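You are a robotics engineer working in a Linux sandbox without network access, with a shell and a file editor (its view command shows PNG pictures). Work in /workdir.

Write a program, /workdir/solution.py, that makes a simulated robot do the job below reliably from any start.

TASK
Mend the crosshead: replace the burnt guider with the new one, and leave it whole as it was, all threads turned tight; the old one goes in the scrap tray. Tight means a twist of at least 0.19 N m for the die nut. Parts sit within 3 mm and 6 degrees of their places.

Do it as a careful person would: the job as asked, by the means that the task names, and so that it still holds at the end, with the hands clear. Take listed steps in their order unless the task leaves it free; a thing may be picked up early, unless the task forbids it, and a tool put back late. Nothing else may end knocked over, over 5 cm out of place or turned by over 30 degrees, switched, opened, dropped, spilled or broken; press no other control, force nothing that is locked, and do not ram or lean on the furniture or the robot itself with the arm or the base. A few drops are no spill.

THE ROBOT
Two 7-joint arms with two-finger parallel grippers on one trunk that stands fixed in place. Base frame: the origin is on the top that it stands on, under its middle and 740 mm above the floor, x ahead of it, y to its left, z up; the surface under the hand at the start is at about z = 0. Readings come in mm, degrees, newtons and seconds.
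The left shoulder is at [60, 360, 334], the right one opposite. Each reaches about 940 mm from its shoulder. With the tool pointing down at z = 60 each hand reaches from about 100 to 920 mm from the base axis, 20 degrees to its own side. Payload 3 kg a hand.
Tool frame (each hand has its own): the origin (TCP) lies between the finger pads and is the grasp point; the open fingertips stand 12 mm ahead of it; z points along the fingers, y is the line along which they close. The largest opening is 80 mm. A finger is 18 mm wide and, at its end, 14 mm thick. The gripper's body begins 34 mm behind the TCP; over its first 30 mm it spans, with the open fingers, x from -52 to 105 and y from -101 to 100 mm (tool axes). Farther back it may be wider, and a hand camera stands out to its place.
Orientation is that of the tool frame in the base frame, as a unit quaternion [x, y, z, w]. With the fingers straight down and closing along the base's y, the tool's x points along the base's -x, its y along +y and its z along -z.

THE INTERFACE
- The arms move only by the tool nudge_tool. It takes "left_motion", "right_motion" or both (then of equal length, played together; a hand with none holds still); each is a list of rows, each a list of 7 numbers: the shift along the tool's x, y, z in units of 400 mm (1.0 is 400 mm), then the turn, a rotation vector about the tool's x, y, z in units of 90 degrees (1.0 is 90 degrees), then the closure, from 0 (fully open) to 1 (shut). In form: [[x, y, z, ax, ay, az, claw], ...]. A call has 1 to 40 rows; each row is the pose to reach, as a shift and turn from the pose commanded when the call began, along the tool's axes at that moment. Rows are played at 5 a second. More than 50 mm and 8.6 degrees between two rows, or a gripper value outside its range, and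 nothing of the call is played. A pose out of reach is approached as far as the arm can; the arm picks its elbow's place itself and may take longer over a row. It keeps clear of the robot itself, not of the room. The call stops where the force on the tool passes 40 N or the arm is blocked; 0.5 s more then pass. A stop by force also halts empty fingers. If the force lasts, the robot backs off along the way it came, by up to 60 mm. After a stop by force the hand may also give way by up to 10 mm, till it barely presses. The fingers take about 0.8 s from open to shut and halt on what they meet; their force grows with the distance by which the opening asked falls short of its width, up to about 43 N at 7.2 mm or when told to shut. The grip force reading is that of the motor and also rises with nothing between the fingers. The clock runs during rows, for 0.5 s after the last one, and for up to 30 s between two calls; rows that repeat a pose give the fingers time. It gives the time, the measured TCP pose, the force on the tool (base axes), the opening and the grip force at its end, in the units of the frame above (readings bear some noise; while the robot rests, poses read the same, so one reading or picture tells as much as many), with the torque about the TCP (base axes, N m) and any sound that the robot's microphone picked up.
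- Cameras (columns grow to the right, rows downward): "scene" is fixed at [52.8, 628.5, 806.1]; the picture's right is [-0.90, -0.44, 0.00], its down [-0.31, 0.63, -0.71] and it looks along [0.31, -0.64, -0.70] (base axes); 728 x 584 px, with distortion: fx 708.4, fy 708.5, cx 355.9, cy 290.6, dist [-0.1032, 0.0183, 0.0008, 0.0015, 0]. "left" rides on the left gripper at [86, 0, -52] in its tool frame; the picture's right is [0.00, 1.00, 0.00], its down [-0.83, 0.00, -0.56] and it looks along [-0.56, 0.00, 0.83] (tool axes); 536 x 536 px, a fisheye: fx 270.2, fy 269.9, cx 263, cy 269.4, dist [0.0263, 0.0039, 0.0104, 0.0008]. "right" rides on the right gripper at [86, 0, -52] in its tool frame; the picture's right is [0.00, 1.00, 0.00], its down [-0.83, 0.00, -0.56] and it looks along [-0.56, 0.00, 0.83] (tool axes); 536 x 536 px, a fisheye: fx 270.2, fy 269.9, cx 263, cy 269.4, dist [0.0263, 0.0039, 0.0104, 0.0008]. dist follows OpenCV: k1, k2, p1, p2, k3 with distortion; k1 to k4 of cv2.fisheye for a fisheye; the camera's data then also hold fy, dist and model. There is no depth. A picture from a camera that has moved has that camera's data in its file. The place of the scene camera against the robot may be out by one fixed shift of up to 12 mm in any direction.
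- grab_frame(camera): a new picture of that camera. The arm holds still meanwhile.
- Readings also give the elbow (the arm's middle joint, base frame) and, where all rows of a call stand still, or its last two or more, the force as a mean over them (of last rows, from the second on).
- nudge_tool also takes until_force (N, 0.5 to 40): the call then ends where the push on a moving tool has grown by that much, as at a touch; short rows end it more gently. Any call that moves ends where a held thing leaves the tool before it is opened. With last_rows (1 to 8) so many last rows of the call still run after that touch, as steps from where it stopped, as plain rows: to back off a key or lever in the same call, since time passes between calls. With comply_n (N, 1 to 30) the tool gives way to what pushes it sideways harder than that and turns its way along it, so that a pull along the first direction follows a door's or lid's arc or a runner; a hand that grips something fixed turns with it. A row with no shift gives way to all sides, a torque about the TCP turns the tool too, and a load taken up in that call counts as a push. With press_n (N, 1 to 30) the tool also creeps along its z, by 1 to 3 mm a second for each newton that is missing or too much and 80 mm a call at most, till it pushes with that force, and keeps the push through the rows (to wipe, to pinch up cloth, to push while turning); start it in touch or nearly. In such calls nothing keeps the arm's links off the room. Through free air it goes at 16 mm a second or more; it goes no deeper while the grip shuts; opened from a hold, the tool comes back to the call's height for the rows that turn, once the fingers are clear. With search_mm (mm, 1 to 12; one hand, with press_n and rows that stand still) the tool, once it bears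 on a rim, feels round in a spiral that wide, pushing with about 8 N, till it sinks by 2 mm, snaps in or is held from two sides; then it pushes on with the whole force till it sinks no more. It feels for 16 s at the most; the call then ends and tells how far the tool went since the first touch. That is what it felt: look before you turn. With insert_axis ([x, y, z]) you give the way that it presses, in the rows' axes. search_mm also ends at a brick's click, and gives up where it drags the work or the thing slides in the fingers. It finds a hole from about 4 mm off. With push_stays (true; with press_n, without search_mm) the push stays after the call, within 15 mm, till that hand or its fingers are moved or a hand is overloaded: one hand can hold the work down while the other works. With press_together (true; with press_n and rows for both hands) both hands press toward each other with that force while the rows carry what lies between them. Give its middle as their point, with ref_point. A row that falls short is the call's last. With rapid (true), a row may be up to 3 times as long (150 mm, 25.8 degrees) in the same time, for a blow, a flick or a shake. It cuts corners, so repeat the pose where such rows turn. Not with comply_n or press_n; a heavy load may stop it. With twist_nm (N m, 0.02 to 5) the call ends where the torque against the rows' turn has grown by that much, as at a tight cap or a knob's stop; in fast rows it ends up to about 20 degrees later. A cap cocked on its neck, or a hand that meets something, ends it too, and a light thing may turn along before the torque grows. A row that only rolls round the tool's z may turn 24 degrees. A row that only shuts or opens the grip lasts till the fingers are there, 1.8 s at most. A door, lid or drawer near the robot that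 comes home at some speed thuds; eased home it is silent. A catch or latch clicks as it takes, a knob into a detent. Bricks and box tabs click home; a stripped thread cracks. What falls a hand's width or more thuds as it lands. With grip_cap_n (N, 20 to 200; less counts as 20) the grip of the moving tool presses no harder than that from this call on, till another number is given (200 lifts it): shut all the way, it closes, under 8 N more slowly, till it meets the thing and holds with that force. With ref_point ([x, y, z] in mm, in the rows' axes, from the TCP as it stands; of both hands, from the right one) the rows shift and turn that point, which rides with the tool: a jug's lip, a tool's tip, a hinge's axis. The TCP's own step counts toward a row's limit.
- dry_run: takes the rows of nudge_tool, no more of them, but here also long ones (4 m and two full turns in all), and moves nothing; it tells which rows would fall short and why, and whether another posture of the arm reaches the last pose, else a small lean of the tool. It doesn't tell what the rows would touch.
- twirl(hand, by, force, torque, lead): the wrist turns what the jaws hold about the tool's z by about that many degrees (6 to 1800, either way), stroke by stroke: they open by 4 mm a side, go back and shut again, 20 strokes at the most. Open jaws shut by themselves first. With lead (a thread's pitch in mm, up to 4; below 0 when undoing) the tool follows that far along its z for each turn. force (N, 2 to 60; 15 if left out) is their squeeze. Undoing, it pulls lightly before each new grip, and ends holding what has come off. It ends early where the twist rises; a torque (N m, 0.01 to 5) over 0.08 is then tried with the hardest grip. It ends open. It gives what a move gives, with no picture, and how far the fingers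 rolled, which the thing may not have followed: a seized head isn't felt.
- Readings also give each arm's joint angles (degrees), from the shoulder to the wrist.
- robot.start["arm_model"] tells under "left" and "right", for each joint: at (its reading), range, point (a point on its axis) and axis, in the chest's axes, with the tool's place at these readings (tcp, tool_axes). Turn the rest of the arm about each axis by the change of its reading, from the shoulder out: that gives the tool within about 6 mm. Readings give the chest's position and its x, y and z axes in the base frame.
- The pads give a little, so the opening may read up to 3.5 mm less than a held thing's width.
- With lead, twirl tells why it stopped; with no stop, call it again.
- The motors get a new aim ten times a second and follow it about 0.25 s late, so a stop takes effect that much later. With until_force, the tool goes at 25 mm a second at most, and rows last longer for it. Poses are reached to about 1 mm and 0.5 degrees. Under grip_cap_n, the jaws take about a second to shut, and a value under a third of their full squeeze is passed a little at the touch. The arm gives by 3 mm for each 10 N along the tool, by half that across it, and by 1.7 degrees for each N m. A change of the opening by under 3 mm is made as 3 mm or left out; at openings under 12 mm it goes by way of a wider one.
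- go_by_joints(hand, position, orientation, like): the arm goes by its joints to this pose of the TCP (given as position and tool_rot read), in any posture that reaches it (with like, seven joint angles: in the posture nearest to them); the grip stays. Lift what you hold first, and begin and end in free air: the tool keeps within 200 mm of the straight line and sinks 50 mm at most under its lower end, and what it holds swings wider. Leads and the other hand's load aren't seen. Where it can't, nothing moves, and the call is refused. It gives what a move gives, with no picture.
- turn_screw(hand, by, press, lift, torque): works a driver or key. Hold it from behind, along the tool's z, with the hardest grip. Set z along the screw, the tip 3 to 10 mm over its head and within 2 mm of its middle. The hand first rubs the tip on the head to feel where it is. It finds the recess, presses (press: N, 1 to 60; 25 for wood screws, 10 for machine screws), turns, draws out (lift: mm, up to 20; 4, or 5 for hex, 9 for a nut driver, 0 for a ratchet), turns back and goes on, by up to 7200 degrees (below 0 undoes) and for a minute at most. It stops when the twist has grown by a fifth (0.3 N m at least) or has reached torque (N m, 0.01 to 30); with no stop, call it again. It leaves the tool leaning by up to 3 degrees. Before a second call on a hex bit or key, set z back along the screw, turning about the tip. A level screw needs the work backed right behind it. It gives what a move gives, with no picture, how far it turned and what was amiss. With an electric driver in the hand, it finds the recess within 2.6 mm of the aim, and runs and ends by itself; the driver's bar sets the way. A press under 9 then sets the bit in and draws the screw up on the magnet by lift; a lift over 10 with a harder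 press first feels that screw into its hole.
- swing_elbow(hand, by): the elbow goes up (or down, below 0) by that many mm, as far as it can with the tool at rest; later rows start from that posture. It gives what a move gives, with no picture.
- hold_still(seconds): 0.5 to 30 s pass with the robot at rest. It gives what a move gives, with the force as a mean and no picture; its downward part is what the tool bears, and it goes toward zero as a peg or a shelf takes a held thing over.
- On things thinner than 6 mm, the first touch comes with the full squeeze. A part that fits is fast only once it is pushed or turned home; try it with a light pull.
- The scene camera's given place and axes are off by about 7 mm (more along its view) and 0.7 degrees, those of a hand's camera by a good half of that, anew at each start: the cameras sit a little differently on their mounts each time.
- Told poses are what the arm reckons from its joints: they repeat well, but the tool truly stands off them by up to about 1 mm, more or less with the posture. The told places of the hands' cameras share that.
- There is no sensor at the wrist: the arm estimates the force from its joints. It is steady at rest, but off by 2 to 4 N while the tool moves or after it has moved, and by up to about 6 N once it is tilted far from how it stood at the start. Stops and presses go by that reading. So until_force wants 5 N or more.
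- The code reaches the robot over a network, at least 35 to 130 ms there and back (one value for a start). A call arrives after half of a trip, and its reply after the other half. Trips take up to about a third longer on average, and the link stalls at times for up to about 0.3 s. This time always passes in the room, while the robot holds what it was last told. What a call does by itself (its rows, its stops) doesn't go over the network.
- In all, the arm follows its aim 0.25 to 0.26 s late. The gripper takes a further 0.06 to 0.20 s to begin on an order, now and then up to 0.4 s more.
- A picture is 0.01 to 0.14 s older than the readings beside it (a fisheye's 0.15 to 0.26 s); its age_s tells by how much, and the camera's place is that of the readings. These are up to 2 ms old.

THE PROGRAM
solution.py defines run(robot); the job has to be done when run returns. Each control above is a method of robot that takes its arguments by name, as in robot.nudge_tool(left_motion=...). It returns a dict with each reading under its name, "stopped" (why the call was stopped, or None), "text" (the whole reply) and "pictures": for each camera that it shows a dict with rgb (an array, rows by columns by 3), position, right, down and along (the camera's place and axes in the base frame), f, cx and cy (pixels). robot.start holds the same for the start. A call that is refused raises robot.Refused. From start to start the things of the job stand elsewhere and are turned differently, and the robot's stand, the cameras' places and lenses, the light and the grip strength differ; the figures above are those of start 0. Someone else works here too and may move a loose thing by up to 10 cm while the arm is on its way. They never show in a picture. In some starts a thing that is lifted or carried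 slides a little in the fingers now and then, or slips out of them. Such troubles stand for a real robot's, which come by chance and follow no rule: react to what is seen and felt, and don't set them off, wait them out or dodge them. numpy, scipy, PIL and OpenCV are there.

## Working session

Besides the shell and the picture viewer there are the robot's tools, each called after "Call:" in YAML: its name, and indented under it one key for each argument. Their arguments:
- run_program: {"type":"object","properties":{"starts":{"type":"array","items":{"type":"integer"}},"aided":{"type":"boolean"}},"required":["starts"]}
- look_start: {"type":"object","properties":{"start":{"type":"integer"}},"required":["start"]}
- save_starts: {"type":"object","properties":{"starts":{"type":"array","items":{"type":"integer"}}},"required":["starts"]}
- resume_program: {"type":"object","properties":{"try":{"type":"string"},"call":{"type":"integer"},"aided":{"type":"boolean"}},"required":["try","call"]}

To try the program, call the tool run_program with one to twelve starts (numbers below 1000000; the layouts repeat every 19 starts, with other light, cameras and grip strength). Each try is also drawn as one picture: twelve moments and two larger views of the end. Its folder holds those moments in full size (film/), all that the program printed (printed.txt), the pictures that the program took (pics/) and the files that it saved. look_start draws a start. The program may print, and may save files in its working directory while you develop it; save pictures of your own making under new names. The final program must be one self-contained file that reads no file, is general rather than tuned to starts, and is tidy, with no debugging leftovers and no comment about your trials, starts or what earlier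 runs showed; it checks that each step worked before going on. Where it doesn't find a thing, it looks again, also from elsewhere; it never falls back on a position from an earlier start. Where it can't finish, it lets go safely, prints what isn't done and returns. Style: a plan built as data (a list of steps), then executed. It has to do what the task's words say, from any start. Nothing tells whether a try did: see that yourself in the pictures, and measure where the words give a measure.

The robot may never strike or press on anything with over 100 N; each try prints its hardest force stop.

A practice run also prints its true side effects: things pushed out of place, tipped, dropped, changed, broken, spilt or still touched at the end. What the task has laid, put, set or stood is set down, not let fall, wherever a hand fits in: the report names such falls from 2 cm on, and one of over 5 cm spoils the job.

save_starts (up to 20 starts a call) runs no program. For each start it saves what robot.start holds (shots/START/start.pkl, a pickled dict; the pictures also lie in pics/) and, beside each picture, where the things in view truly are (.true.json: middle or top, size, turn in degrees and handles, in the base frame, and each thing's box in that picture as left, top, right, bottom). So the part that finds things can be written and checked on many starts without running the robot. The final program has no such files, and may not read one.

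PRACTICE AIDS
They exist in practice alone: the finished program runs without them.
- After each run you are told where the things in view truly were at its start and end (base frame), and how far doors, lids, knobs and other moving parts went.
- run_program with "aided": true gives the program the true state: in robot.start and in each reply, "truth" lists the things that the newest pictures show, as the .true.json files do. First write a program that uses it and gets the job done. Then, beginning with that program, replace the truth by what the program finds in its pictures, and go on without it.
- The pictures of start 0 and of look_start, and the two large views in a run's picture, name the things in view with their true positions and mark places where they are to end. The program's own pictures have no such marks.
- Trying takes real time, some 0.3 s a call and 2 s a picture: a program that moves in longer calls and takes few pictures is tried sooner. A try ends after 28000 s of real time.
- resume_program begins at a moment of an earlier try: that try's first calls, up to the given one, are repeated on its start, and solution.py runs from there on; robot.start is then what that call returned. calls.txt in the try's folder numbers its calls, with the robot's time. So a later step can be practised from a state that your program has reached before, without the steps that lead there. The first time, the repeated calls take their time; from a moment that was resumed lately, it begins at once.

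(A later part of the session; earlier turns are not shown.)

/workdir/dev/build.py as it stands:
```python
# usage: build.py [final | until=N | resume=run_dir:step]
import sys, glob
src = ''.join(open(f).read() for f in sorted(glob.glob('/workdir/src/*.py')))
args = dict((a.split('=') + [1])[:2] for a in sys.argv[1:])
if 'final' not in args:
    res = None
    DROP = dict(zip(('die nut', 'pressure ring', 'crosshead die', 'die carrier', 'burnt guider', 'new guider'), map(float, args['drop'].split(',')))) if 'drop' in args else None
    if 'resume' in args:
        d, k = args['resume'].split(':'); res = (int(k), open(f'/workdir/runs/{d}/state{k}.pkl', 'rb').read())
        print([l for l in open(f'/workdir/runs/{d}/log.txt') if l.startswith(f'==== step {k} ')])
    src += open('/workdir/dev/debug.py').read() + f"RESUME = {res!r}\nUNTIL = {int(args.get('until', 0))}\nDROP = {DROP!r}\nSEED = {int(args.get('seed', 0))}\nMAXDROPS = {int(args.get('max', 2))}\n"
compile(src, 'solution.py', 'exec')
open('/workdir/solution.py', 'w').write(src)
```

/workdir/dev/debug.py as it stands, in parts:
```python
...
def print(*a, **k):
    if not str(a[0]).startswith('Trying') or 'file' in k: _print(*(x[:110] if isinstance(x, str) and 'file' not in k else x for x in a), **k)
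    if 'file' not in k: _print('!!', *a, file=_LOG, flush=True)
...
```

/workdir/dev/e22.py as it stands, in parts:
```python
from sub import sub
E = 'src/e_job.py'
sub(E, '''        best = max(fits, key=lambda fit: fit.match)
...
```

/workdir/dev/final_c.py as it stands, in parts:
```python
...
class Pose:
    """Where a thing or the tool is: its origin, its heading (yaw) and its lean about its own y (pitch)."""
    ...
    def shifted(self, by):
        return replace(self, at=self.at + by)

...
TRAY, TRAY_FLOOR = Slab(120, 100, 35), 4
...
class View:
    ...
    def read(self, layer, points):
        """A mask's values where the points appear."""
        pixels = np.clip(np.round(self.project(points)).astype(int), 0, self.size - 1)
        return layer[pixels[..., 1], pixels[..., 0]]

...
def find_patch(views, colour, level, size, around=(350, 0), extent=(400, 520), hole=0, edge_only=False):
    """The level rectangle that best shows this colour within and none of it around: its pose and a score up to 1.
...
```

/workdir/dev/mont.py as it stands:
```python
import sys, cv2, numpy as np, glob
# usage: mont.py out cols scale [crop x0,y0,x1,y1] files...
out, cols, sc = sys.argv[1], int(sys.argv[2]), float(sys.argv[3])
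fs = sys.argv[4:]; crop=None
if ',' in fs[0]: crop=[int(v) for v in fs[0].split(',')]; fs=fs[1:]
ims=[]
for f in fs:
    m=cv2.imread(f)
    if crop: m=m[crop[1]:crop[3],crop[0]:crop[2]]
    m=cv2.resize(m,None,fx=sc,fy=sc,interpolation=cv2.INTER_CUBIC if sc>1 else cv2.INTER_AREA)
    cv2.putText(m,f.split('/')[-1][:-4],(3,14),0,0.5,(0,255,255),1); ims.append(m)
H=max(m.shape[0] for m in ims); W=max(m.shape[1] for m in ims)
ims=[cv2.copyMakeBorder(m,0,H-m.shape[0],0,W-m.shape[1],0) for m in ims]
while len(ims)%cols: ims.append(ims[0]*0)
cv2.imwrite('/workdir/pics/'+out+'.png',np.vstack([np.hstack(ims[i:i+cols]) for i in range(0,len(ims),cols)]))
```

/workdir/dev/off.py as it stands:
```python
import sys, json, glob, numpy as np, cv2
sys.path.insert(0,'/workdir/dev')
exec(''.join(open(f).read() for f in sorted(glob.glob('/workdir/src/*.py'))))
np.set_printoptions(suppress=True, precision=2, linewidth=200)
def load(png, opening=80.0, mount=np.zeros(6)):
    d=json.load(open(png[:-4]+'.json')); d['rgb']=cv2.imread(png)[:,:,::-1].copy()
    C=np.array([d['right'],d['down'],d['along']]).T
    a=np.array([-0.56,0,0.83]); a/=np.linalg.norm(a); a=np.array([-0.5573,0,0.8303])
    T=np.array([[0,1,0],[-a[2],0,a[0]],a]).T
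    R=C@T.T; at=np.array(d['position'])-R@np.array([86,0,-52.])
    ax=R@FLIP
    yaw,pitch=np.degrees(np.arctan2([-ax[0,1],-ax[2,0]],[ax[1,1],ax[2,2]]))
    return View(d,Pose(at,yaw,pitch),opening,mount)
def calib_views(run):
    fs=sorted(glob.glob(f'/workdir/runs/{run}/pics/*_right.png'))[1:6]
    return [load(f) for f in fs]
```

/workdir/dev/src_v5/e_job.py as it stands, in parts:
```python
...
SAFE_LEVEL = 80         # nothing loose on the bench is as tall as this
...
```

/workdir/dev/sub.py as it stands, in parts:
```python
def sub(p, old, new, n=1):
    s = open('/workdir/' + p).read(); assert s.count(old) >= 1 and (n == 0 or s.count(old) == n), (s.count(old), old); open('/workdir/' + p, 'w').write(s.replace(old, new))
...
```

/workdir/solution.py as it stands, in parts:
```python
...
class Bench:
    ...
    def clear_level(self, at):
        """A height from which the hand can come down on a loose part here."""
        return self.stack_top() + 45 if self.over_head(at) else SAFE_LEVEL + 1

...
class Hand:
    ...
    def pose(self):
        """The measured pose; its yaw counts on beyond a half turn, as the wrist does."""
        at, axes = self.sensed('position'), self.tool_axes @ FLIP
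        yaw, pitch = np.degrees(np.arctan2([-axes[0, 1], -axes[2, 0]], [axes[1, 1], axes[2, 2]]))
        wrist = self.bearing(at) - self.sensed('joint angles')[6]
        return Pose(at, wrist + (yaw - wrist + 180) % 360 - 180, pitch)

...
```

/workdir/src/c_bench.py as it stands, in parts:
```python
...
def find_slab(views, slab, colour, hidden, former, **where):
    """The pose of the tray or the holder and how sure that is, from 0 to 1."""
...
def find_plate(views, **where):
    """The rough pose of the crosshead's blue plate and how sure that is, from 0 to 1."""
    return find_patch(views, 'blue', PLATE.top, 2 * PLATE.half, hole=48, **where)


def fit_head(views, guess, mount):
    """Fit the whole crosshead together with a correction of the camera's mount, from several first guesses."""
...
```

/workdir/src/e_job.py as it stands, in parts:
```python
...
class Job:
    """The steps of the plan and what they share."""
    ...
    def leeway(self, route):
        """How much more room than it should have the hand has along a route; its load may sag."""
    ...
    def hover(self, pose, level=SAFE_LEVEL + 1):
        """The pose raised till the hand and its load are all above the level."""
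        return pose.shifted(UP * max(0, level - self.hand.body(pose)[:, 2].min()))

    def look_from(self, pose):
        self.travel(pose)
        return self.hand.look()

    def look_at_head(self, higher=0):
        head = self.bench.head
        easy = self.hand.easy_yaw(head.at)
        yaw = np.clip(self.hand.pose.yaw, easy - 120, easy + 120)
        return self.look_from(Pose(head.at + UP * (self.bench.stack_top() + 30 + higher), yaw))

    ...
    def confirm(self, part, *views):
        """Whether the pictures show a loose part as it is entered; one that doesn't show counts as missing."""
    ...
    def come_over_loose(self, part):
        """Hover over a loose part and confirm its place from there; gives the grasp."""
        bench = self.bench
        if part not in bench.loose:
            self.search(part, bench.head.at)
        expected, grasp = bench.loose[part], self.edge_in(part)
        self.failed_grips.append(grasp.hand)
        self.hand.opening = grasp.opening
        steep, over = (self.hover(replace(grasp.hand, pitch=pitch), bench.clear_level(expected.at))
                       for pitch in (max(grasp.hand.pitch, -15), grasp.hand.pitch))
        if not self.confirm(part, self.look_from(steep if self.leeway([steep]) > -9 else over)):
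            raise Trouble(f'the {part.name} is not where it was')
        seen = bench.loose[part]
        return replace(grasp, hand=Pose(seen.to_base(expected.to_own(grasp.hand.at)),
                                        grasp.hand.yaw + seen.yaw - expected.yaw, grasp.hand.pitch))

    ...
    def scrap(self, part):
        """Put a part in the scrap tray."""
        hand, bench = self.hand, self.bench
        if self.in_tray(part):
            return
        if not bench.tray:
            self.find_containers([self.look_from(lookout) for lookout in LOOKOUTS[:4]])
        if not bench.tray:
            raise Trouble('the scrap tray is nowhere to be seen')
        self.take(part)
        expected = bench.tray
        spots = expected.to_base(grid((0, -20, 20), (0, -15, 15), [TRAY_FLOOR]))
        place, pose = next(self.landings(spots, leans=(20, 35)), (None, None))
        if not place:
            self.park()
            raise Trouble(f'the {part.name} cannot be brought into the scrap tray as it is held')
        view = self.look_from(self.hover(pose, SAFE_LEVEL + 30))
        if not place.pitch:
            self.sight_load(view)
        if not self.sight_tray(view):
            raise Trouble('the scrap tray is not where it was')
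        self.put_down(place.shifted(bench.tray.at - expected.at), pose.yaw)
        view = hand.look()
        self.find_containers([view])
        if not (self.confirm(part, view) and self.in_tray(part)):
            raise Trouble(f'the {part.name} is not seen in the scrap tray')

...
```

```bash
cd /workdir && cp solution.py dev/final_d.py && grep -n -B14 -A14 "Trying again: the arm falls short" runs/056_start794/log.txt | grep -v "fit sight\|picture" | cut -c1-330; grep -n "go_by" -B8 -A6 runs/060_start2010/calls.txt | tr '\n' ';'
```

```text
287-  #167 r t325.2 n3  p[254.6, 0.0, 132.1] y105 p0.1 F[0.7, 1.1, -0.7] Mz-0.04 w16.8 f36.0 q[64, 0, -2, 154, 0, 25, -42]  
288-      T burnt guider [255, 0, 124] y-90 t0
289-    placing  P([ 321.8 -247.    29. ] y0 p0.0) False -> P([ 321.8 -247.    36. ] y0 p0.0)
290-   dry runs short: 7
291-  #177 r t330.6 n19  p[322.5, -246.2, 141.3] y0 p-0.1 F[-0.5, 1.4, -0.7] Mz0.13 w16.8 f35.6 q[60, -29, -51, 173, -44, 33, 52]  
292-      T burnt guider [322, -246, 133] y165 t0
294-    fit_load  burnt guider P([  0.   0. -32.] y0 p0.0) True -> Fit([-1.2  0.4 -0.  -0. ] m0.75)
295-    fit_load  burnt guider P([  0.   0. -32.] y0 p0.0) False -> Fit([-3.   0.4  0.7 -3.3] m0.79)
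296-    find_slab   red  P([ 321.8 -247.     0. ] y-90 p0.0) -> P([ 321.7 -248.1    0. ] y-89 p0.0) 0.80
297-  #179 r t332.3 n2  p[323.3, -248.6, 141.6] y-0 p0.3 F[-0.3, 1.7, -1.8] Mz0.12 w16.8 f35.5 q[60, -29, -51, 173, -43, 34, 51]  
298-      T burnt guider [323, -248, 134] y165 t0
299-  #180 r t335.6 n5 {'until_force': 7} p[323.1, -248.0, 74.1] y-0 p-0.2 F[1.3, 0.1, -0.8] Mz0.04 w16.8 f36.2 q[91, -4, -79, 173, -34, 8, 46]  ["right hand out of reach, approached as far as the arm can: row 4 (row 4: the arm would meet the robot's body; short by 14.0 mm and 0.0 degrees)"]
300-      T burnt guider [322, -248, 66] y165 t0
301:!! Trying again: the arm falls short of its aim.
302->> recover  the arm falls short of its aim
303-  #181 r t338.1 n9  p[324.1, -248.5, 420.2] y-0 p0.1 F[1.5, 1.6, -0.9] Mz-0.03 w16.8 f35.1 q[65, -59, -28, 147, -24, 89, 50]  
304-      T burnt guider [324, -249, 412] y165 t0
305-  #182 r t341.4 n0 UNWIND p[299.9, -80.2, 420.3] y94 p0.1 F[0.5, 0.7, 0.4] Mz0.06 w16.8 f35.8 q[25, -37, 19, 138, 11, 77, -56]  
306-      T burnt guider [300, -81, 412] y-101 t0
307->> take  burnt guider
308-    placing  P([ 321.7 -248.1   29. ] y0 p-0.0) False -> P([ 322.9 -247.8   36. ] y30 p0.0)
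309-  #185 r t345.6 n17  p[323.6, -247.0, 141.4] y30 p-0.1 F[0.7, 1.4, 0.6] Mz0.13 w16.8 f35.9 q[-14, -29, 51, 173, 43, 33, -35]  
310-      T burnt guider [323, -247, 133] y-165 t0
312-    fit_load  burnt guider P([ -1.2   0.4 -32. ] y0 p-0.0) True -> Fit([ 0.4  0.5  0.  -0. ] m0.84)
313-    fit_load  burnt guider P([ -1.2   0.4 -32. ] y0 p-0.0) False -> Fit([-1.2  0.5  0.8 -2.2] m0.83)
314-    find_slab   red  P([ 321.7 -248.1    0. ] y-89 p0.0) -> P([ 321.3 -248.3    0. ] y-89 p0.0) 0.76
315-  #187 r t347.5 n2  p[322.8, -248.5, 141.1] y30 p-0.1 F[0.8, 1.5, 0.2] Mz0.08 w16.8 f35.9 q[-14, -30, 52, 173, 44, 34, -36]  
8-8 16.7 s grab_frame;9-9 18.3 s nudge_tool;10-10 19.1 s nudge_tool;11-11 19.1 s grab_frame;12-12 20.7 s nudge_tool;13-13 21.4 s nudge_tool;14-14 21.5 s grab_frame;15-15 52.8 s nudge_tool;16:16 55.8 s go_by_joints;17-17 55.9 s dry_run;18-18 59.6 s nudge_tool;19-19 59.7 s grab_frame;20-20 60.7 s nudge_tool;21-21 63.8 s nudge_tool;22-22 65.5 s nudge_tool;--;99-99 198.1 s nudge_tool;100-100 203.0 s nudge_tool;101-101 205.3 s nudge_tool;102-102 207.1 s nudge_tool;103-103 208.0 s nudge_tool;104-104 209.4 s nudge_tool;105-105 210.1 s dry_run;106-106 212.4 s nudge_tool;107:107 216.9 s go_by_joints;108-108 217.0 s dry_run;109-109 219.5 s nudge_tool;110-110 219.6 s grab_frame;111-111 220.7 s nudge_tool;112-112 223.0 s nudge_tool;113-113 224.6 s nudge_tool;--;155-155 270.0 s dry_run;156-156 270.0 s dry_run;157-157 270.1 s dry_run;158-158 270.1 s dry_run;159-159 270.1 s dry_run;160-160 270.2 s dry_run;161-161 270.2 s dry_run;162-162 272.7 s nudge_tool;163:163 275.0 s go_by_joints;164-164 275.1 s dry_run;165-165 278.2 s nudge_tool;166-166 278.3 s grab_frame;167-167 279.3 s nudge_tool;168-168 282.5 s nudge_tool;169-169 283.7 s nudge_tool;--;173-173 288.7 s nudge_tool;174-174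 288.8 s grab_frame;175-175 289.9 s nudge_tool;176-176 292.1 s nudge_tool;177-177 293.8 s nudge_tool;178-178 294.9 s nudge_tool;179-179 296.1 s nudge_tool;180-180 298.0 s nudge_tool;181:181 299.2 s go_by_joints;182-182 299.3 s dry_run;183-183 302.0 s nudge_tool;184-184 302.1 s grab_frame;185-185 302.8 s dry_run;186-186 302.9 s dry_run;187-187 305.2 s nudge_tool;
```

View /workdir/runs/060_start2010/film.png

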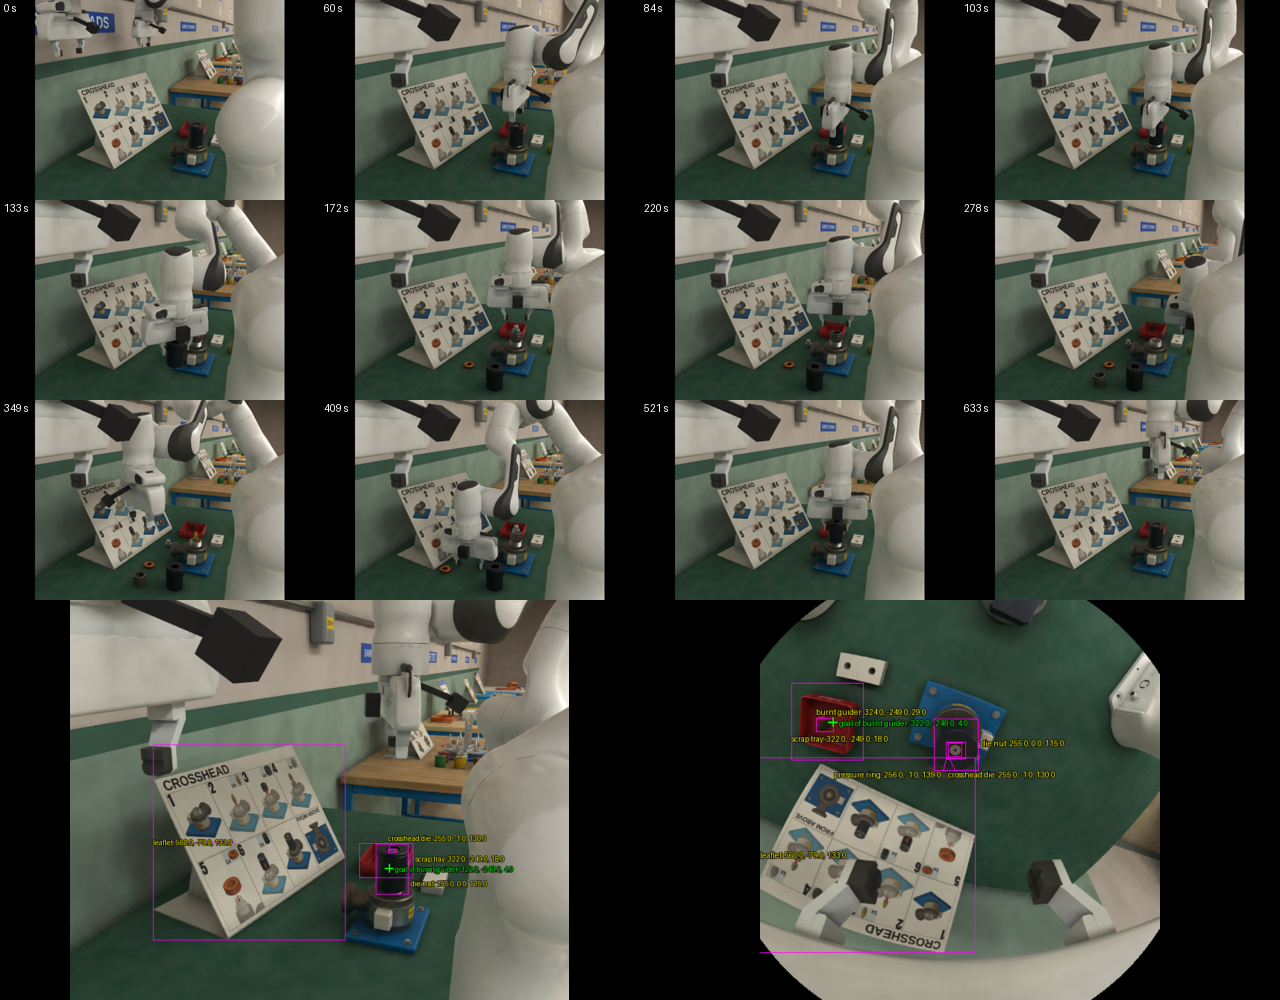

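```bash
cd /workdir && python - <<'E'
exec(open('/workdir/dev/off.py').read())
fs=sorted(glob.glob('runs/059_start963/pics/*_right.png'))
for f in fs[28:]:
    v=load(f); print(f[-13:-10],v.hand.at.round(),round(v.hand.yaw),round(v.hand.pitch),end=' | ')
E
```

```text
230 [416.  81. 221.] -34 0 | 233 [416.  82. 220.] 51 0 | 236 [416.  81. 220.] 141 0 | 239 [416.  82. 220.] -134 0 | 244 [412.  84.  94.] -135 -1 | 252 [255.  51. 168.] 105 0 | 261 [254.  51. 176.] 105 0 | 265 [325. 201.  94.] 120 0 | 273 [254.  52. 181.] 105 0 | 282 [255.  51. 178.] 105 0 | 286 [449. 176.  93.] 1 0 | 291 [413. 173. 220.] -29 -1 | 294 [413. 174. 220.] 57 0 | 297 [413. 173. 221.] 146 0 | 300 [413. 174. 221.] -128 -1 | 305 [452. 174.  95.] 2 14 | 311 [431. 174.  96.] -177 30 | 317 [450. 176.  93.] 17 0 | 323 [413. 174. 220.] -28 -1 | 326 [414. 174. 220.] 56 0 | 329 [414. 174. 221.] 146 0 | 332 [414. 174. 220.] -128 0 | 336 [ 340. -119.  331.] 0 15 | 341 [450. 176.  94.] -14 0 | 350 [400. 169. 108.] 105 -1 | 362 [396. 187.  96.] 105 45 | 371 [255.  50. 220.] 105 -45 | 381 [255.  51. 189.] 105 0 | 386 [256.  51. 197.] -141 0 | 436 [255.  50. 181.] 76 0 | 
```

```bash
cd /workdir && P=runs/059_start963/pics; python dev/mont.py a 4 0.7 $P/286_right.png $P/291_right.png $P/297_right.png $P/305_right.png $P/311_right.png $P/317_right.png $P/341_right.png $P/362_right.png
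```

```text
(no output)
```

View /workdir/pics/a.png

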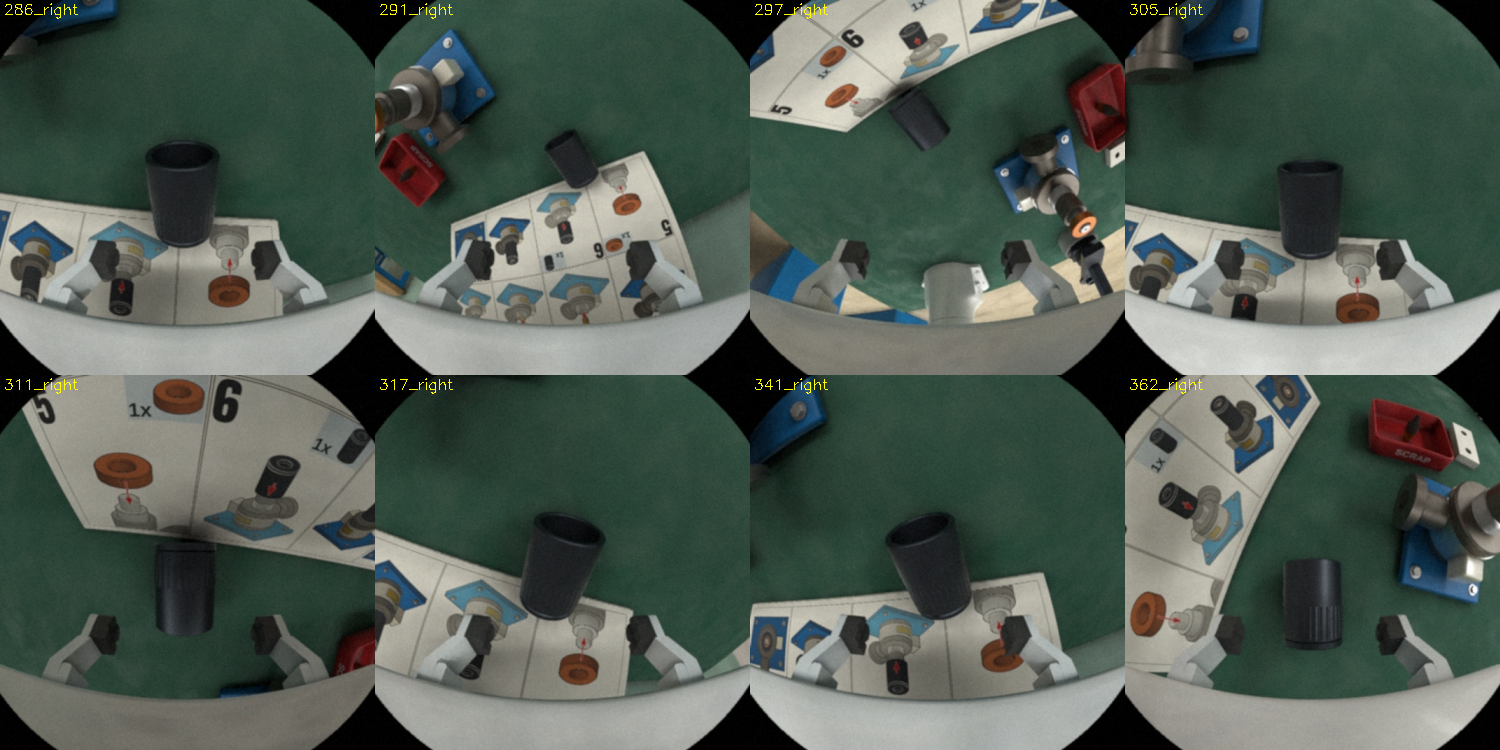

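Call:
run_program:
  starts: [2011,2012,2013,2014,2015,2016,2017,2018,31337,47021,88888,512345]

```text
start 2011: the program ran to its end; ended at 530 s after 331 calls; force stops 0; side effects: none; picture: runs/061_start2011/film.png
truly, at the start (base frame, mm): new guider middle [99.0, -186.0, 25.0], turned 130.0 degrees; crosshead die middle [255.0, 50.0, 130.0], turned -90.0 degrees; pressure ring middle [255.0, 50.0, 139.0], turned -90.0 degrees; die nut middle [255.0, 50.0, 115.0], turned -90.0 degrees; scrap top [287.0, -119.0, 4.0], turned 108.0 degrees; leaflet middle [516.0, 142.0, 133.0], turned -98.0 degrees
truly, at the end (base frame, mm): crosshead die middle [255.0, 51.0, 130.0], turned -88.0 degrees; pressure ring middle [255.0, 51.0, 139.0], turned -90.0 degrees; die nut middle [255.0, 50.0, 115.0], turned -102.0 degrees; burnt guider middle [288.0, -121.0, 29.0], turned -149.0 degrees; scrap top [287.0, -119.0, 4.0], turned 108.0 degrees; scrap tray middle [287.0, -119.0, 18.0], turned 108.0 degrees; leaflet middle [516.0, 142.0, 133.0], turned -98.0 degrees
Trying again: the die nut met something on its way down.
The crosshead is mended.

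start 2012: the program ran to its end; ended at 477 s after 286 calls; force stops 0; side effects: none; picture: runs/061_start2012/film.png
truly, at the start (base frame, mm): new guider middle [201.0, 114.0, 25.0], turned -10.0 degrees; crosshead die middle [255.0, 200.0, 130.0], turned -90.0 degrees; pressure ring middle [255.0, 200.0, 139.0], turned -90.0 degrees; die nut middle [255.0, 200.0, 115.0], turned -90.0 degrees; scrap top [307.0, 7.0, 4.0], turned -3.0 degrees; leaflet middle [568.0, 259.0, 133.0], turned -94.0 degrees; scrap tray middle [307.0, 7.0, 18.0], turned -3.0 degrees
truly, at the end (base frame, mm): new guider middle [255.0, 200.0, 99.0], turned 2.0 degrees; crosshead die middle [256.0, 199.0, 130.0], turned -90.0 degrees; pressure ring middle [256.0, 199.0, 139.0], turned -90.0 degrees; die nut middle [255.0, 200.0, 115.0], turned -93.0 degrees; burnt guider middle [308.0, 5.0, 29.0], turned -106.0 degrees; scrap top [307.0, 7.0, 4.0], turned -3.0 degrees; scrap tray middle [307.0, 7.0, 18.0], turned -3.0 degrees; leaflet middle [568.0, 259.0, 133.0], turned -94.0 degrees
The crosshead is mended.

start 2013: the program ran to its end; ended at 465 s after 292 calls; force stops 0; side effects: none; picture: runs/061_start2013/film.png
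truly, at the start (base frame, mm): crosshead die middle [305.0, 100.0, 130.0], turned -90.0 degrees; pressure ring middle [305.0, 100.0, 139.0], turned -90.0 degrees; die nut middle [305.0, 100.0, 115.0], turned -90.0 degrees; scrap top [397.0, -158.0, 4.0], turned -102.0 degrees; leaflet middle [494.0, 156.0, 133.0], turned -83.0 degrees; scrap tray middle [397.0, -158.0, 18.0], turned -102.0 degrees
truly, at the end (base frame, mm): crosshead die middle [305.0, 100.0, 130.0], turned -75.0 degrees; pressure ring middle [305.0, 100.0, 139.0], turned -90.0 degrees; die nut middle [305.0, 100.0, 115.0], turned -99.0 degrees; burnt guider middle [397.0, -158.0, 29.0], turned -120.0 degrees; scrap top [397.0, -158.0, 4.0], turned -102.0 degrees; leaflet middle [494.0, 156.0, 133.0], turned -83.0 degrees; scrap tray middle [397.0, -158.0, 18.0], turned -102.0 degrees
The crosshead is mended.

start 2014: the program ran to its end; ended at 673 s after 433 calls; force stops 0; side effects: none; picture: runs/061_start2014/film.png
truly, at the start (base frame, mm): new guider middle [219.0, 127.0, 25.0], turned 142.0 degrees; crosshead die middle [305.0, 150.0, 130.0], turned -90.0 degrees; pressure ring middle [305.0, 150.0, 139.0], turned -90.0 degrees; die nut middle [305.0, 150.0, 115.0], turned -90.0 degrees; scrap top [362.0, -37.0, 4.0], turned 131.0 degrees; leaflet middle [614.0, 115.0, 133.0], turned -91.0 degrees; scrap tray middle [362.0, -37.0, 18.0], turned 131.0 degrees
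truly, at the end (base frame, mm): new guider middle [305.0, 150.0, 99.0], turned -128.0 degrees; crosshead die middle [305.0, 149.0, 130.0], turned -89.0 degrees; pressure ring middle [305.0, 149.0, 139.0], turned -85.0 degrees; die nut middle [305.0, 150.0, 115.0], turned -104.0 degrees; burnt guider middle [363.0, -37.0, 29.0], turned 168.0 degrees; scrap top [362.0, -37.0, 4.0], turned 131.0 degrees; scrap tray middle [362.0, -37.0, 18.0], turned 131.0 degrees; leaflet middle [614.0, 115.0, 133.0], turned -91.0 degrees
Trying again: the burnt guider has slipped from the fingers.
Trying again: the scrap tray is not where it was.
Trying again: the scrap tray is not where it was.
Trying again: the scrap tray is not where it was.
Trying again: the scrap tray is not where it was.
Trying again: the scrap tray is not where it was.
Trying again: the scrap tray is not where it was.
Trying again: the scrap tray is not where it was.
The crosshead is mended.

start 2015: the program ran to its end; ended at 505 s after 293 calls; force stops 0; side effects: none; picture: runs/061_start2015/film.png
truly, at the start (base frame, mm): new guider middle [302.0, 85.0, 9.0], turned -82.0 degrees; crosshead die middle [205.0, 150.0, 130.0], turned -90.0 degrees; pressure ring middle [205.0, 150.0, 139.0], turned -90.0 degrees; die nut middle [205.0, 150.0, 115.0], turned -90.0 degrees; scrap top [284.0, -112.0, 4.0], turned -93.0 degrees; leaflet middle [459.0, 51.0, 133.0], turned -88.0 degrees
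truly, at the end (base frame, mm): new guider middle [205.0, 150.0, 99.0], turned 125.0 degrees; crosshead die middle [206.0, 149.0, 130.0], turned -91.0 degrees; pressure ring middle [206.0, 149.0, 139.0], turned -90.0 degrees; die nut middle [205.0, 150.0, 115.0], turned -96.0 degrees; burnt guider middle [283.0, -113.0, 29.0], turned -61.0 degrees; scrap top [284.0, -112.0, 4.0], turned -93.0 degrees; leaflet middle [459.0, 51.0, 133.0], turned -88.0 degrees; scrap tray middle [284.0, -112.0, 18.0], turned -93.0 degrees
The crosshead is mended.

start 2016: the program ran to its end; ended at 476 s after 291 calls; force stops 0; side effects: none; picture: runs/061_start2016/film.png
truly, at the start (base frame, mm): new guider middle [260.0, 37.0, 25.0], turned -115.0 degrees; crosshead die middle [255.0, 150.0, 130.0], turned -90.0 degrees; pressure ring middle [255.0, 150.0, 139.0], turned -90.0 degrees; die nut middle [255.0, 150.0, 115.0], turned -90.0 degrees; scrap top [328.0, -117.0, 4.0], turned -88.0 degrees; leaflet middle [535.0, 230.0, 133.0], turned -97.0 degrees; scrap tray middle [328.0, -117.0, 18.0], turned -88.0 degrees
truly, at the end (base frame, mm): new guider middle [255.0, 150.0, 99.0], turned -101.0 degrees; crosshead die middle [255.0, 149.0, 130.0], turned -89.0 degrees; pressure ring middle [256.0, 149.0, 139.0], turned 165.0 degrees; die nut middle [255.0, 150.0, 115.0], turned 13.0 degrees; burnt guider middle [329.0, -118.0, 29.0], turned -105.0 degrees; scrap top [328.0, -117.0, 4.0], turned -88.0 degrees; leaflet middle [535.0, 230.0, 133.0], turned -97.0 degrees; scrap tray middle [328.0, -117.0, 18.0], turned -88.0 degrees
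The crosshead is mended.

start 2017: the program ran to its end; ended at 570 s after 317 calls; force stops 0; side effects: none; picture: runs/061_start2017/film.png
truly, at the start (base frame, mm): new guider middle [155.0, -38.0, 25.0], turned 104.0 degrees; crosshead die middle [255.0, 50.0, 130.0], turned -90.0 degrees; pressure ring middle [255.0, 50.0, 139.0], turned -90.0 degrees; die nut middle [255.0, 50.0, 115.0], turned -90.0 degrees; scrap top [311.0, -203.0, 4.0], turned 82.0 degrees; leaflet middle [552.0, 125.0, 133.0], turned -83.0 degrees
truly, at the end (base frame, mm): crosshead die middle [255.0, 49.0, 130.0], turned 87.0 degrees; pressure ring middle [255.0, 49.0, 139.0], turned -90.0 degrees; die nut middle [255.0, 50.0, 115.0], turned -105.0 degrees; burnt guider middle [312.0, -205.0, 29.0], turned -60.0 degrees; scrap top [311.0, -203.0, 4.0], turned 82.0 degrees; leaflet middle [552.0, 125.0, 133.0], turned -83.0 degrees; scrap tray middle [311.0, -203.0, 18.0], turned 82.0 degrees
Trying again: the fingers have not closed on the part.
Trying again: the crosshead die is not where it was.
The crosshead is mended.

start 2018: the program ran to its end; ended at 635 s after 350 calls; force stops 0; side effects: none; picture: runs/061_start2018/film.png
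truly, at the start (base frame, mm): new guider middle [329.0, -267.0, 25.0], turned -64.0 degrees; crosshead die middle [305.0, 0.0, 130.0], turned -90.0 degrees; pressure ring middle [305.0, 0.0, 139.0], turned -90.0 degrees; die nut middle [305.0, 0.0, 115.0], turned -90.0 degrees; scrap top [369.0, -164.0, 4.0], turned -172.0 degrees; leaflet middle [584.0, -3.0, 133.0], turned -86.0 degrees; scrap tray middle [369.0, -164.0, 18.0], turned -172.0 degrees
truly, at the end (base frame, mm): new guider middle [305.0, 0.0, 99.0], turned 116.0 degrees; crosshead die middle [305.0, -1.0, 130.0], turned -84.0 degrees; pressure ring middle [306.0, -1.0, 139.0], turned -84.0 degrees; die nut middle [305.0, 0.0, 115.0], turned -96.0 degrees; burnt guider middle [368.0, -164.0, 29.0], turned -119.0 degrees; scrap top [369.0, -164.0, 4.0], turned -172.0 degrees; scrap tray middle [369.0, -164.0, 18.0], turned -172.0 degrees; leaflet middle [584.0, -3.0, 133.0], turned -86.0 degrees
Trying again: the die carrier has slipped from the fingers.
Trying again: the pressure ring has slipped from the fingers.
The crosshead is mended.

start 31337: the program ran to its end; ended at 493 s after 290 calls; force stops 0; side effects: none; picture: runs/061_start31337/film.png
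truly, at the start (base frame, mm): new guider middle [270.0, -140.0, 25.0], turned 21.0 degrees; crosshead die middle [255.0, 100.0, 130.0], turned -90.0 degrees; pressure ring middle [255.0, 100.0, 139.0], turned -90.0 degrees; die nut middle [255.0, 100.0, 115.0], turned -90.0 degrees; scrap top [358.0, -43.0, 4.0], turned -158.0 degrees; leaflet middle [591.0, 107.0, 133.0], turned -87.0 degrees; scrap tray middle [358.0, -43.0, 18.0], turned -158.0 degrees
truly, at the end (base frame, mm): crosshead die middle [256.0, 99.0, 130.0], turned -90.0 degrees; pressure ring middle [256.0, 99.0, 139.0], turned -75.0 degrees; die nut middle [255.0, 100.0, 115.0], turned -107.0 degrees; burnt guider middle [357.0, -43.0, 29.0], turned -105.0 degrees; scrap top [358.0, -43.0, 4.0], turned -158.0 degrees; scrap tray middle [358.0, -43.0, 18.0], turned -158.0 degrees; leaflet middle [591.0, 107.0, 133.0], turned -87.0 degrees
The crosshead is mended.

start 47021: the program ran to its end; ended at 671 s after 410 calls; force stops 1, the hardest at 40 N; side effects: none; picture: runs/061_start47021/film.png
truly, at the start (base frame, mm): new guider middle [146.0, -116.0, 25.0], turned -142.0 degrees; crosshead die middle [255.0, 0.0, 130.0], turned -90.0 degrees; pressure ring middle [255.0, 0.0, 139.0], turned -90.0 degrees; die nut middle [255.0, 0.0, 115.0], turned -90.0 degrees; scrap top [322.0, -249.0, 4.0], turned -89.0 degrees; leaflet middle [560.0, -79.0, 133.0], turned -100.0 degrees
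truly, at the end (base frame, mm): crosshead die middle [255.0, 1.0, 130.0], turned -116.0 degrees; pressure ring middle [255.0, 1.0, 139.0], turned -1.0 degrees; die nut middle [255.0, 0.0, 115.0], turned -102.0 degrees; burnt guider middle [323.0, -251.0, 29.0], turned -165.0 degrees; scrap top [322.0, -249.0, 4.0], turned -89.0 degrees; leaflet middle [560.0, -79.0, 133.0], turned -100.0 degrees; scrap tray middle [322.0, -249.0, 18.0], turned -89.0 degrees
Trying again: the arm falls short of its aim.
Trying again: a move was refused: it found no way there; nothing moved.
Trying again: the pressure ring has slipped from the fingers.
Trying again: the pressure ring cannot be brought to its seat as it is held.
Trying again: the pressure ring is not where it was.
The crosshead is mended.

start 88888: the program ran to its end; ended at 474 s after 288 calls; force stops 0; side effects: none; picture: runs/061_start88888/film.png
truly, at the start (base frame, mm): new guider middle [270.0, -140.0, 25.0], turned 21.0 degrees; crosshead die middle [255.0, 100.0, 130.0], turned -90.0 degrees; pressure ring middle [255.0, 100.0, 139.0], turned -90.0 degrees; die nut middle [255.0, 100.0, 115.0], turned -90.0 degrees; scrap top [358.0, -43.0, 4.0], turned -158.0 degrees; leaflet middle [591.0, 107.0, 133.0], turned -87.0 degrees; scrap tray middle [358.0, -43.0, 18.0], turned -158.0 degrees
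truly, at the end (base frame, mm): new guider middle [255.0, 100.0, 99.0], turned -24.0 degrees; crosshead die middle [256.0, 99.0, 130.0], turned -90.0 degrees; pressure ring middle [256.0, 99.0, 139.0], turned -75.0 degrees; die nut middle [255.0, 100.0, 115.0], turned -107.0 degrees; burnt guider middle [357.0, -44.0, 29.0], turned -105.0 degrees; scrap top [358.0, -43.0, 4.0], turned -158.0 degrees; scrap tray middle [358.0, -43.0, 18.0], turned -158.0 degrees; leaflet middle [591.0, 107.0, 133.0], turned -87.0 degrees
The crosshead is mended.

start 512345: the program ran to its end; ended at 490 s after 290 calls; force stops 0; side effects: none; picture: runs/061_start512345/film.png
truly, at the start (base frame, mm): new guider middle [454.0, 121.0, 25.0], turned 0.0 degrees; crosshead die middle [305.0, 150.0, 130.0], turned -90.0 degrees; pressure ring middle [305.0, 150.0, 139.0], turned -90.0 degrees; die nut middle [305.0, 150.0, 115.0], turned -90.0 degrees; scrap top [415.0, -111.0, 4.0], turned 102.0 degrees; leaflet middle [626.0, 34.0, 133.0], turned -95.0 degrees; scrap tray middle [415.0, -111.0, 18.0], turned 102.0 degrees
truly, at the end (base frame, mm): new guider middle [305.0, 150.0, 99.0], turned -16.0 degrees; crosshead die middle [306.0, 150.0, 130.0], turned -90.0 degrees; pressure ring middle [306.0, 150.0, 139.0], turned -70.0 degrees; die nut middle [305.0, 150.0, 115.0], turned -88.0 degrees; burnt guider middle [414.0, -113.0, 29.0], turned -150.0 degrees; scrap top [415.0, -111.0, 4.0], turned 102.0 degrees; leaflet middle [626.0, 34.0, 133.0], turned -95.0 degrees; scrap tray middle [415.0, -111.0, 18.0], turned 102.0 degrees
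The crosshead is mended.
```

```bash
cd /workdir && python - <<'E'
exec(open('/workdir/dev/off.py').read())
for run,a,b in (('061_start2014',10,66),('061_start2011',5,13)):
  fs=sorted(glob.glob(f'runs/{run}/pics/*_right.png')); print('\n',run)
  for f in fs[a:b]:
    v=load(f)
    if abs(v.hand.at[2]-330)>3: print(f[-13:-10],v.hand.at.round().astype(int),round(v.hand.yaw),round(v.hand.pitch),end=' | ')
E
```

```text
 061_start2014
101 [303 149 179] 105 0 | 110 [445 200 104] 75 0 | 122 [304 149 157] 105 0 | 131 [ 429 -160  110] 75 -1 | 142 [301 149 156] 105 0 | 156 [343  23 221] -32 0 | 160 [342  23 220] 54 0 | 163 [343  23 220] 143 -1 | 166 [342  23 220] -131 0 | 171 [350  44  93] 120 0 | 180 [361 -38 144] 45 41 | 197 [363 -38 143] 45 41 | 214 [364 -36 143] 45 41 | 216 [364 -37 193] 45 41 | 233 [363 -36 142] 45 41 | 251 [366 -36 141] 45 39 | 268 [364 -36 142] 45 40 | 285 [367 -36 140] 45 42 | 287 [367 -36 191] 45 42 | 304 [366 -36 147] 45 34 | 310 [363 -36  96] 45 34 | 316 [217 127  96] 15 -15 | 325 [303 149 144] 105 -15 | 335 [303 149 155] 105 0 | 340 [ 428 -161   93] 75 0 | 348 [302 148 175] 105 0 | 357 [303 149 154] 105 0 | 361 [443 201  94] 75 -1 | 
 061_start2011
017 [249  47 205] 0 -1 | 021 [252  51 189] 0 0 | 067 [325 215 132] 120 0 | 075 [132 -26 133] 165 -1 | 078 [131 -26 183] 165 -1 | 082 [ 430 -190  142] 75 1 | 094 [253  51 178] 105 0 | 103 [129 -25  95] 165 -1 | 
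```

```bash
cd /workdir && P=runs/061_start2014/pics; Q=runs/061_start2011/pics; python dev/mont.py a 4 0.7 $P/171_right.png $P/180_right.png $P/233_right.png $P/304_right.png $Q/021_right.png $Q/067_right.png $Q/075_right.png $Q/094_right.png; sed -n 52,82p runs/061_start2011/calls.txt | tr '\n' ';'
```

```text
52 129.7 s nudge_tool;53 132.8 s nudge_tool;54 134.8 s nudge_tool;55 135.0 s dry_run;56 135.6 s dry_run;57 141.6 s nudge_tool;58 141.7 s grab_frame;59 143.5 s nudge_tool;60 143.6 s grab_frame;61 145.5 s dry_run;62 145.6 s dry_run;63 149.7 s nudge_tool;64 149.8 s grab_frame;65 151.1 s nudge_tool;66 154.2 s nudge_tool;67 156.6 s nudge_tool;68 158.3 s nudge_tool;69 159.5 s nudge_tool;70 160.7 s nudge_tool;71 161.6 s dry_run;72 161.7 s dry_run;73 164.9 s nudge_tool;74 165.0 s grab_frame;75 166.2 s nudge_tool;76 168.3 s nudge_tool;77 170.0 s nudge_tool;78 171.2 s nudge_tool;79 171.3 s dry_run;80 171.6 s dry_run;81 175.8 s nudge_tool;82 175.9 s grab_frame;
```

View /workdir/pics/a.png

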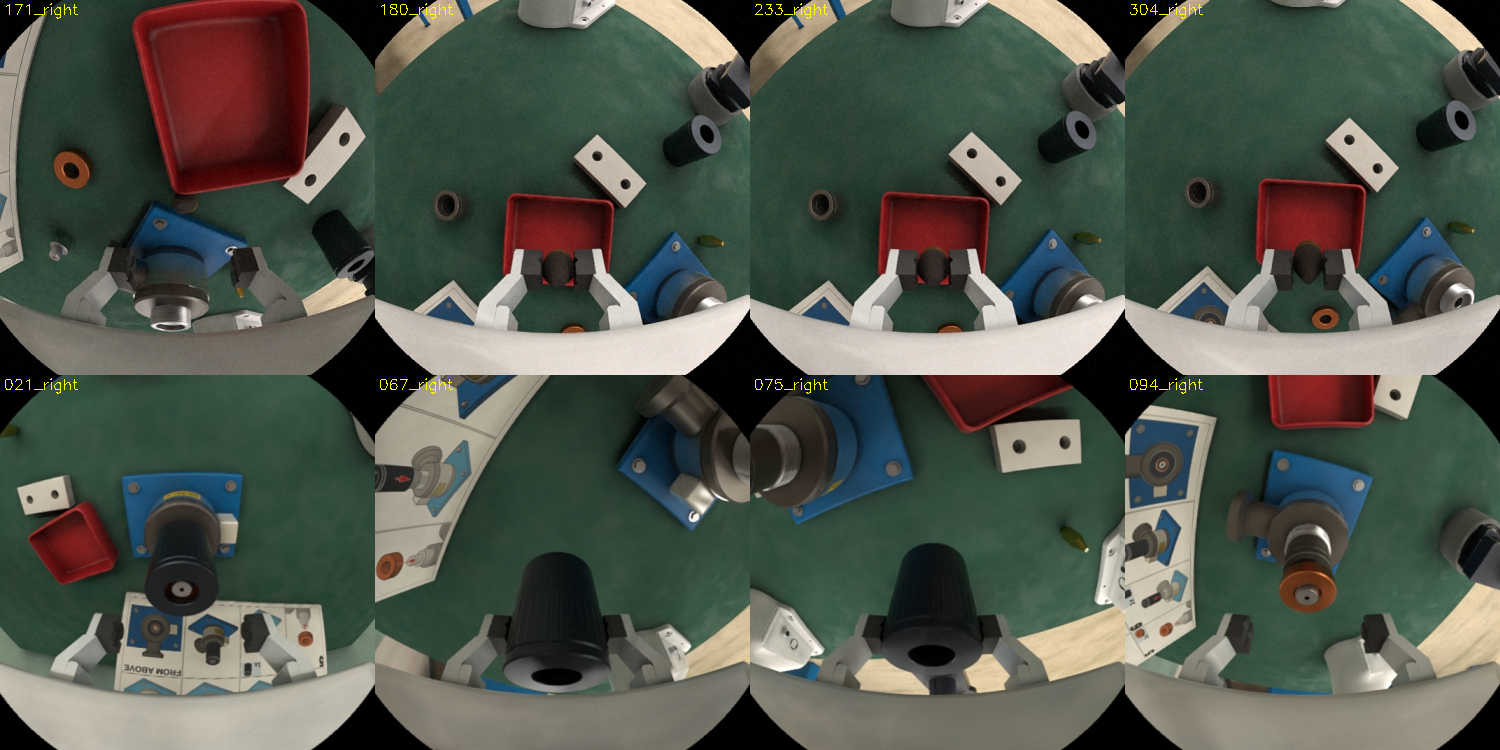

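```bash
cd /workdir && cat > dev/t54.py <<'E'
exec(open('/workdir/dev/off.py').read())
run='061_start2014'
v=calib_views(run); guess,_=find_plate(v[:2]); rough,_=find_plate(v[2:],around=guess.at,extent=(150,150))
fit,mount=fit_head(v[2:]+v[:2],rough,np.zeros(6))
exp=Pose(np.array([362.,-37,0]),131)
for n in (180,197,214,233,251,268,285,304):
    w=load(f'/workdir/runs/{run}/pics/{n}_right.png',17,mount)
    r,l=find_patch([w],'red',0.7*TRAY.top,2*TRAY.half,around=exp.at,extent=(200,200))
    out=[]
    for e in (exp,replace(exp,yaw=41),exp.shifted([25,0,0]),exp.shifted([0,-25,0]),exp.shifted([-40,-40,0])):
        t,s=find_slab([w],TRAY,'red',None,e,around=e.at,extent=(200,200)); out.append((t.at[:2].round(),round(t.yaw),round(s,2)))
    print(n,r.at[:2],r.yaw,round(l,2),*out)
E
python dev/t54.py | sed 's/array//g;s/np.float64//g'
```

```text
180 [336. -54.] -90.0 0.39 (([342., -55.]), 0, (0.44)) (([342., -55.]), 0, (0.44)) (([332., -63.]), -49, (0.41)) (([330., -64.]), -50, (0.37)) (([332., -63.]), -49, (0.41))
197 [333. -60.] -46.0 0.39 (([332., -62.]), -51, (0.4)) (([332., -62.]), -51, (0.4)) (([332., -62.]), -50, (0.41)) (([330., -64.]), -52, (0.39)) (([332., -62.]), -50, (0.4))
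214 [330. -63.] -50.0 0.4 (([328., -66.]), -49, (0.39)) (([328., -66.]), -49, (0.39)) (([329., -66.]), -48, (0.38)) (([329., -66.]), -48, (0.37)) (([330., -64.]), -48, (0.36))
233 [333. -60.] -54.0 0.4 (([330., -63.]), -52, (0.38)) (([330., -63.]), -52, (0.38)) (([331., -62.]), -51, (0.4)) (([330., -65.]), -48, (0.38)) (([329., -65.]), -48, (0.37))
251 [336. -57.] -54.0 0.44 (([335., -59.]), -52, (0.42)) (([335., -59.]), -52, (0.42)) (([333., -62.]), -48, (0.4)) (([333., -62.]), -50, (0.41)) (([333., -62.]), -50, (0.4))
268 [330. -66.] -46.0 0.41 (([328., -66.]), -48, (0.4)) (([328., -66.]), -48, (0.4)) (([327., -66.]), -50, (0.38)) (([328., -66.]), -49, (0.4)) (([329., -66.]), -47, (0.4))
285 [327. -63.] -50.0 0.4 (([327., -66.]), -51, (0.39)) (([327., -66.]), -51, (0.39)) (([327., -66.]), -51, (0.39)) (([327., -66.]), -51, (0.39)) (([327., -66.]), -51, (0.39))
304 [339. -57.] -46.0 0.52 (([337., -58.]), -49, (0.45)) (([337., -58.]), -49, (0.45)) (([336., -59.]), -49, (0.42)) (([337., -58.]), -50, (0.46)) (([338., -57.]), -49, (0.46))
```

```bash
cd /workdir && cp -r src dev/src_v9 && cd dev && python - <<'E'
from sub import *
sub('src/e_job.py', '''    def look_at_head(self, higher=0):
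''', '''    def look_over(self, pose, level, pitch):
        """A picture from over a pose, with the hand above the level and, if there is room, with this pitch."""
        better, plain = (self.hover(replace(pose, pitch=one), level) for one in (pitch, pose.pitch))
        return self.look_from(better if self.leeway([better]) > -9 else plain)

    def look_at_head(self, higher=0):
''')
sub('src/e_job.py', '''        steep, over = (self.hover(replace(grasp.hand, pitch=pitch), bench.clear_level(expected.at))
                       for pitch in (max(grasp.hand.pitch, -15), grasp.hand.pitch))
        if not self.confirm(part, self.look_from(steep if self.leeway([steep]) > -9 else over)):
''', '''        view = self.look_over(grasp.hand, bench.clear_level(expected.at), max(grasp.hand.pitch, -15))
        if not self.confirm(part, view):
''')
sub('src/e_job.py', '''        view = self.look_from(self.hover(pose, SAFE_LEVEL + 30))
''', '''        view = self.look_over(pose, SAFE_LEVEL + 30, np.clip(pose.pitch, -15, 15))
''')
E
cd /workdir && diff -r dev/src_v9 src && true; python dev/build.py drop=0,0,0,0,1,0 max=1 seed=3 until=7 && python -c "exec(open('solution.py').read().split('# ======== development')[0]); print('ok', Job.look_over)"
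```

```text
diff -r dev/src_v9/e_job.py src/e_job.py
128a129,133
>     def look_over(self, pose, level, pitch):
>         """A picture from over a pose, with the hand above the level and, if there is room, with this pitch."""
>         better, plain = (self.hover(replace(pose, pitch=one), level) for one in (pitch, pose.pitch))
>         return self.look_from(better if self.leeway([better]) > -9 else plain)
> 
392,394c397,398
<         steep, over = (self.hover(replace(grasp.hand, pitch=pitch), bench.clear_level(expected.at))
<                        for pitch in (max(grasp.hand.pitch, -15), grasp.hand.pitch))
<         if not self.confirm(part, self.look_from(steep if self.leeway([steep]) > -9 else over)):
---
>         view = self.look_over(grasp.hand, bench.clear_level(expected.at), max(grasp.hand.pitch, -15))
>         if not self.confirm(part, view):
581c585
<         view = self.look_from(self.hover(pose, SAFE_LEVEL + 30))
---
>         view = self.look_over(pose, SAFE_LEVEL + 30, np.clip(pose.pitch, -15, 15))
ok <function Job.look_over at 0x7f0643eec180>
```

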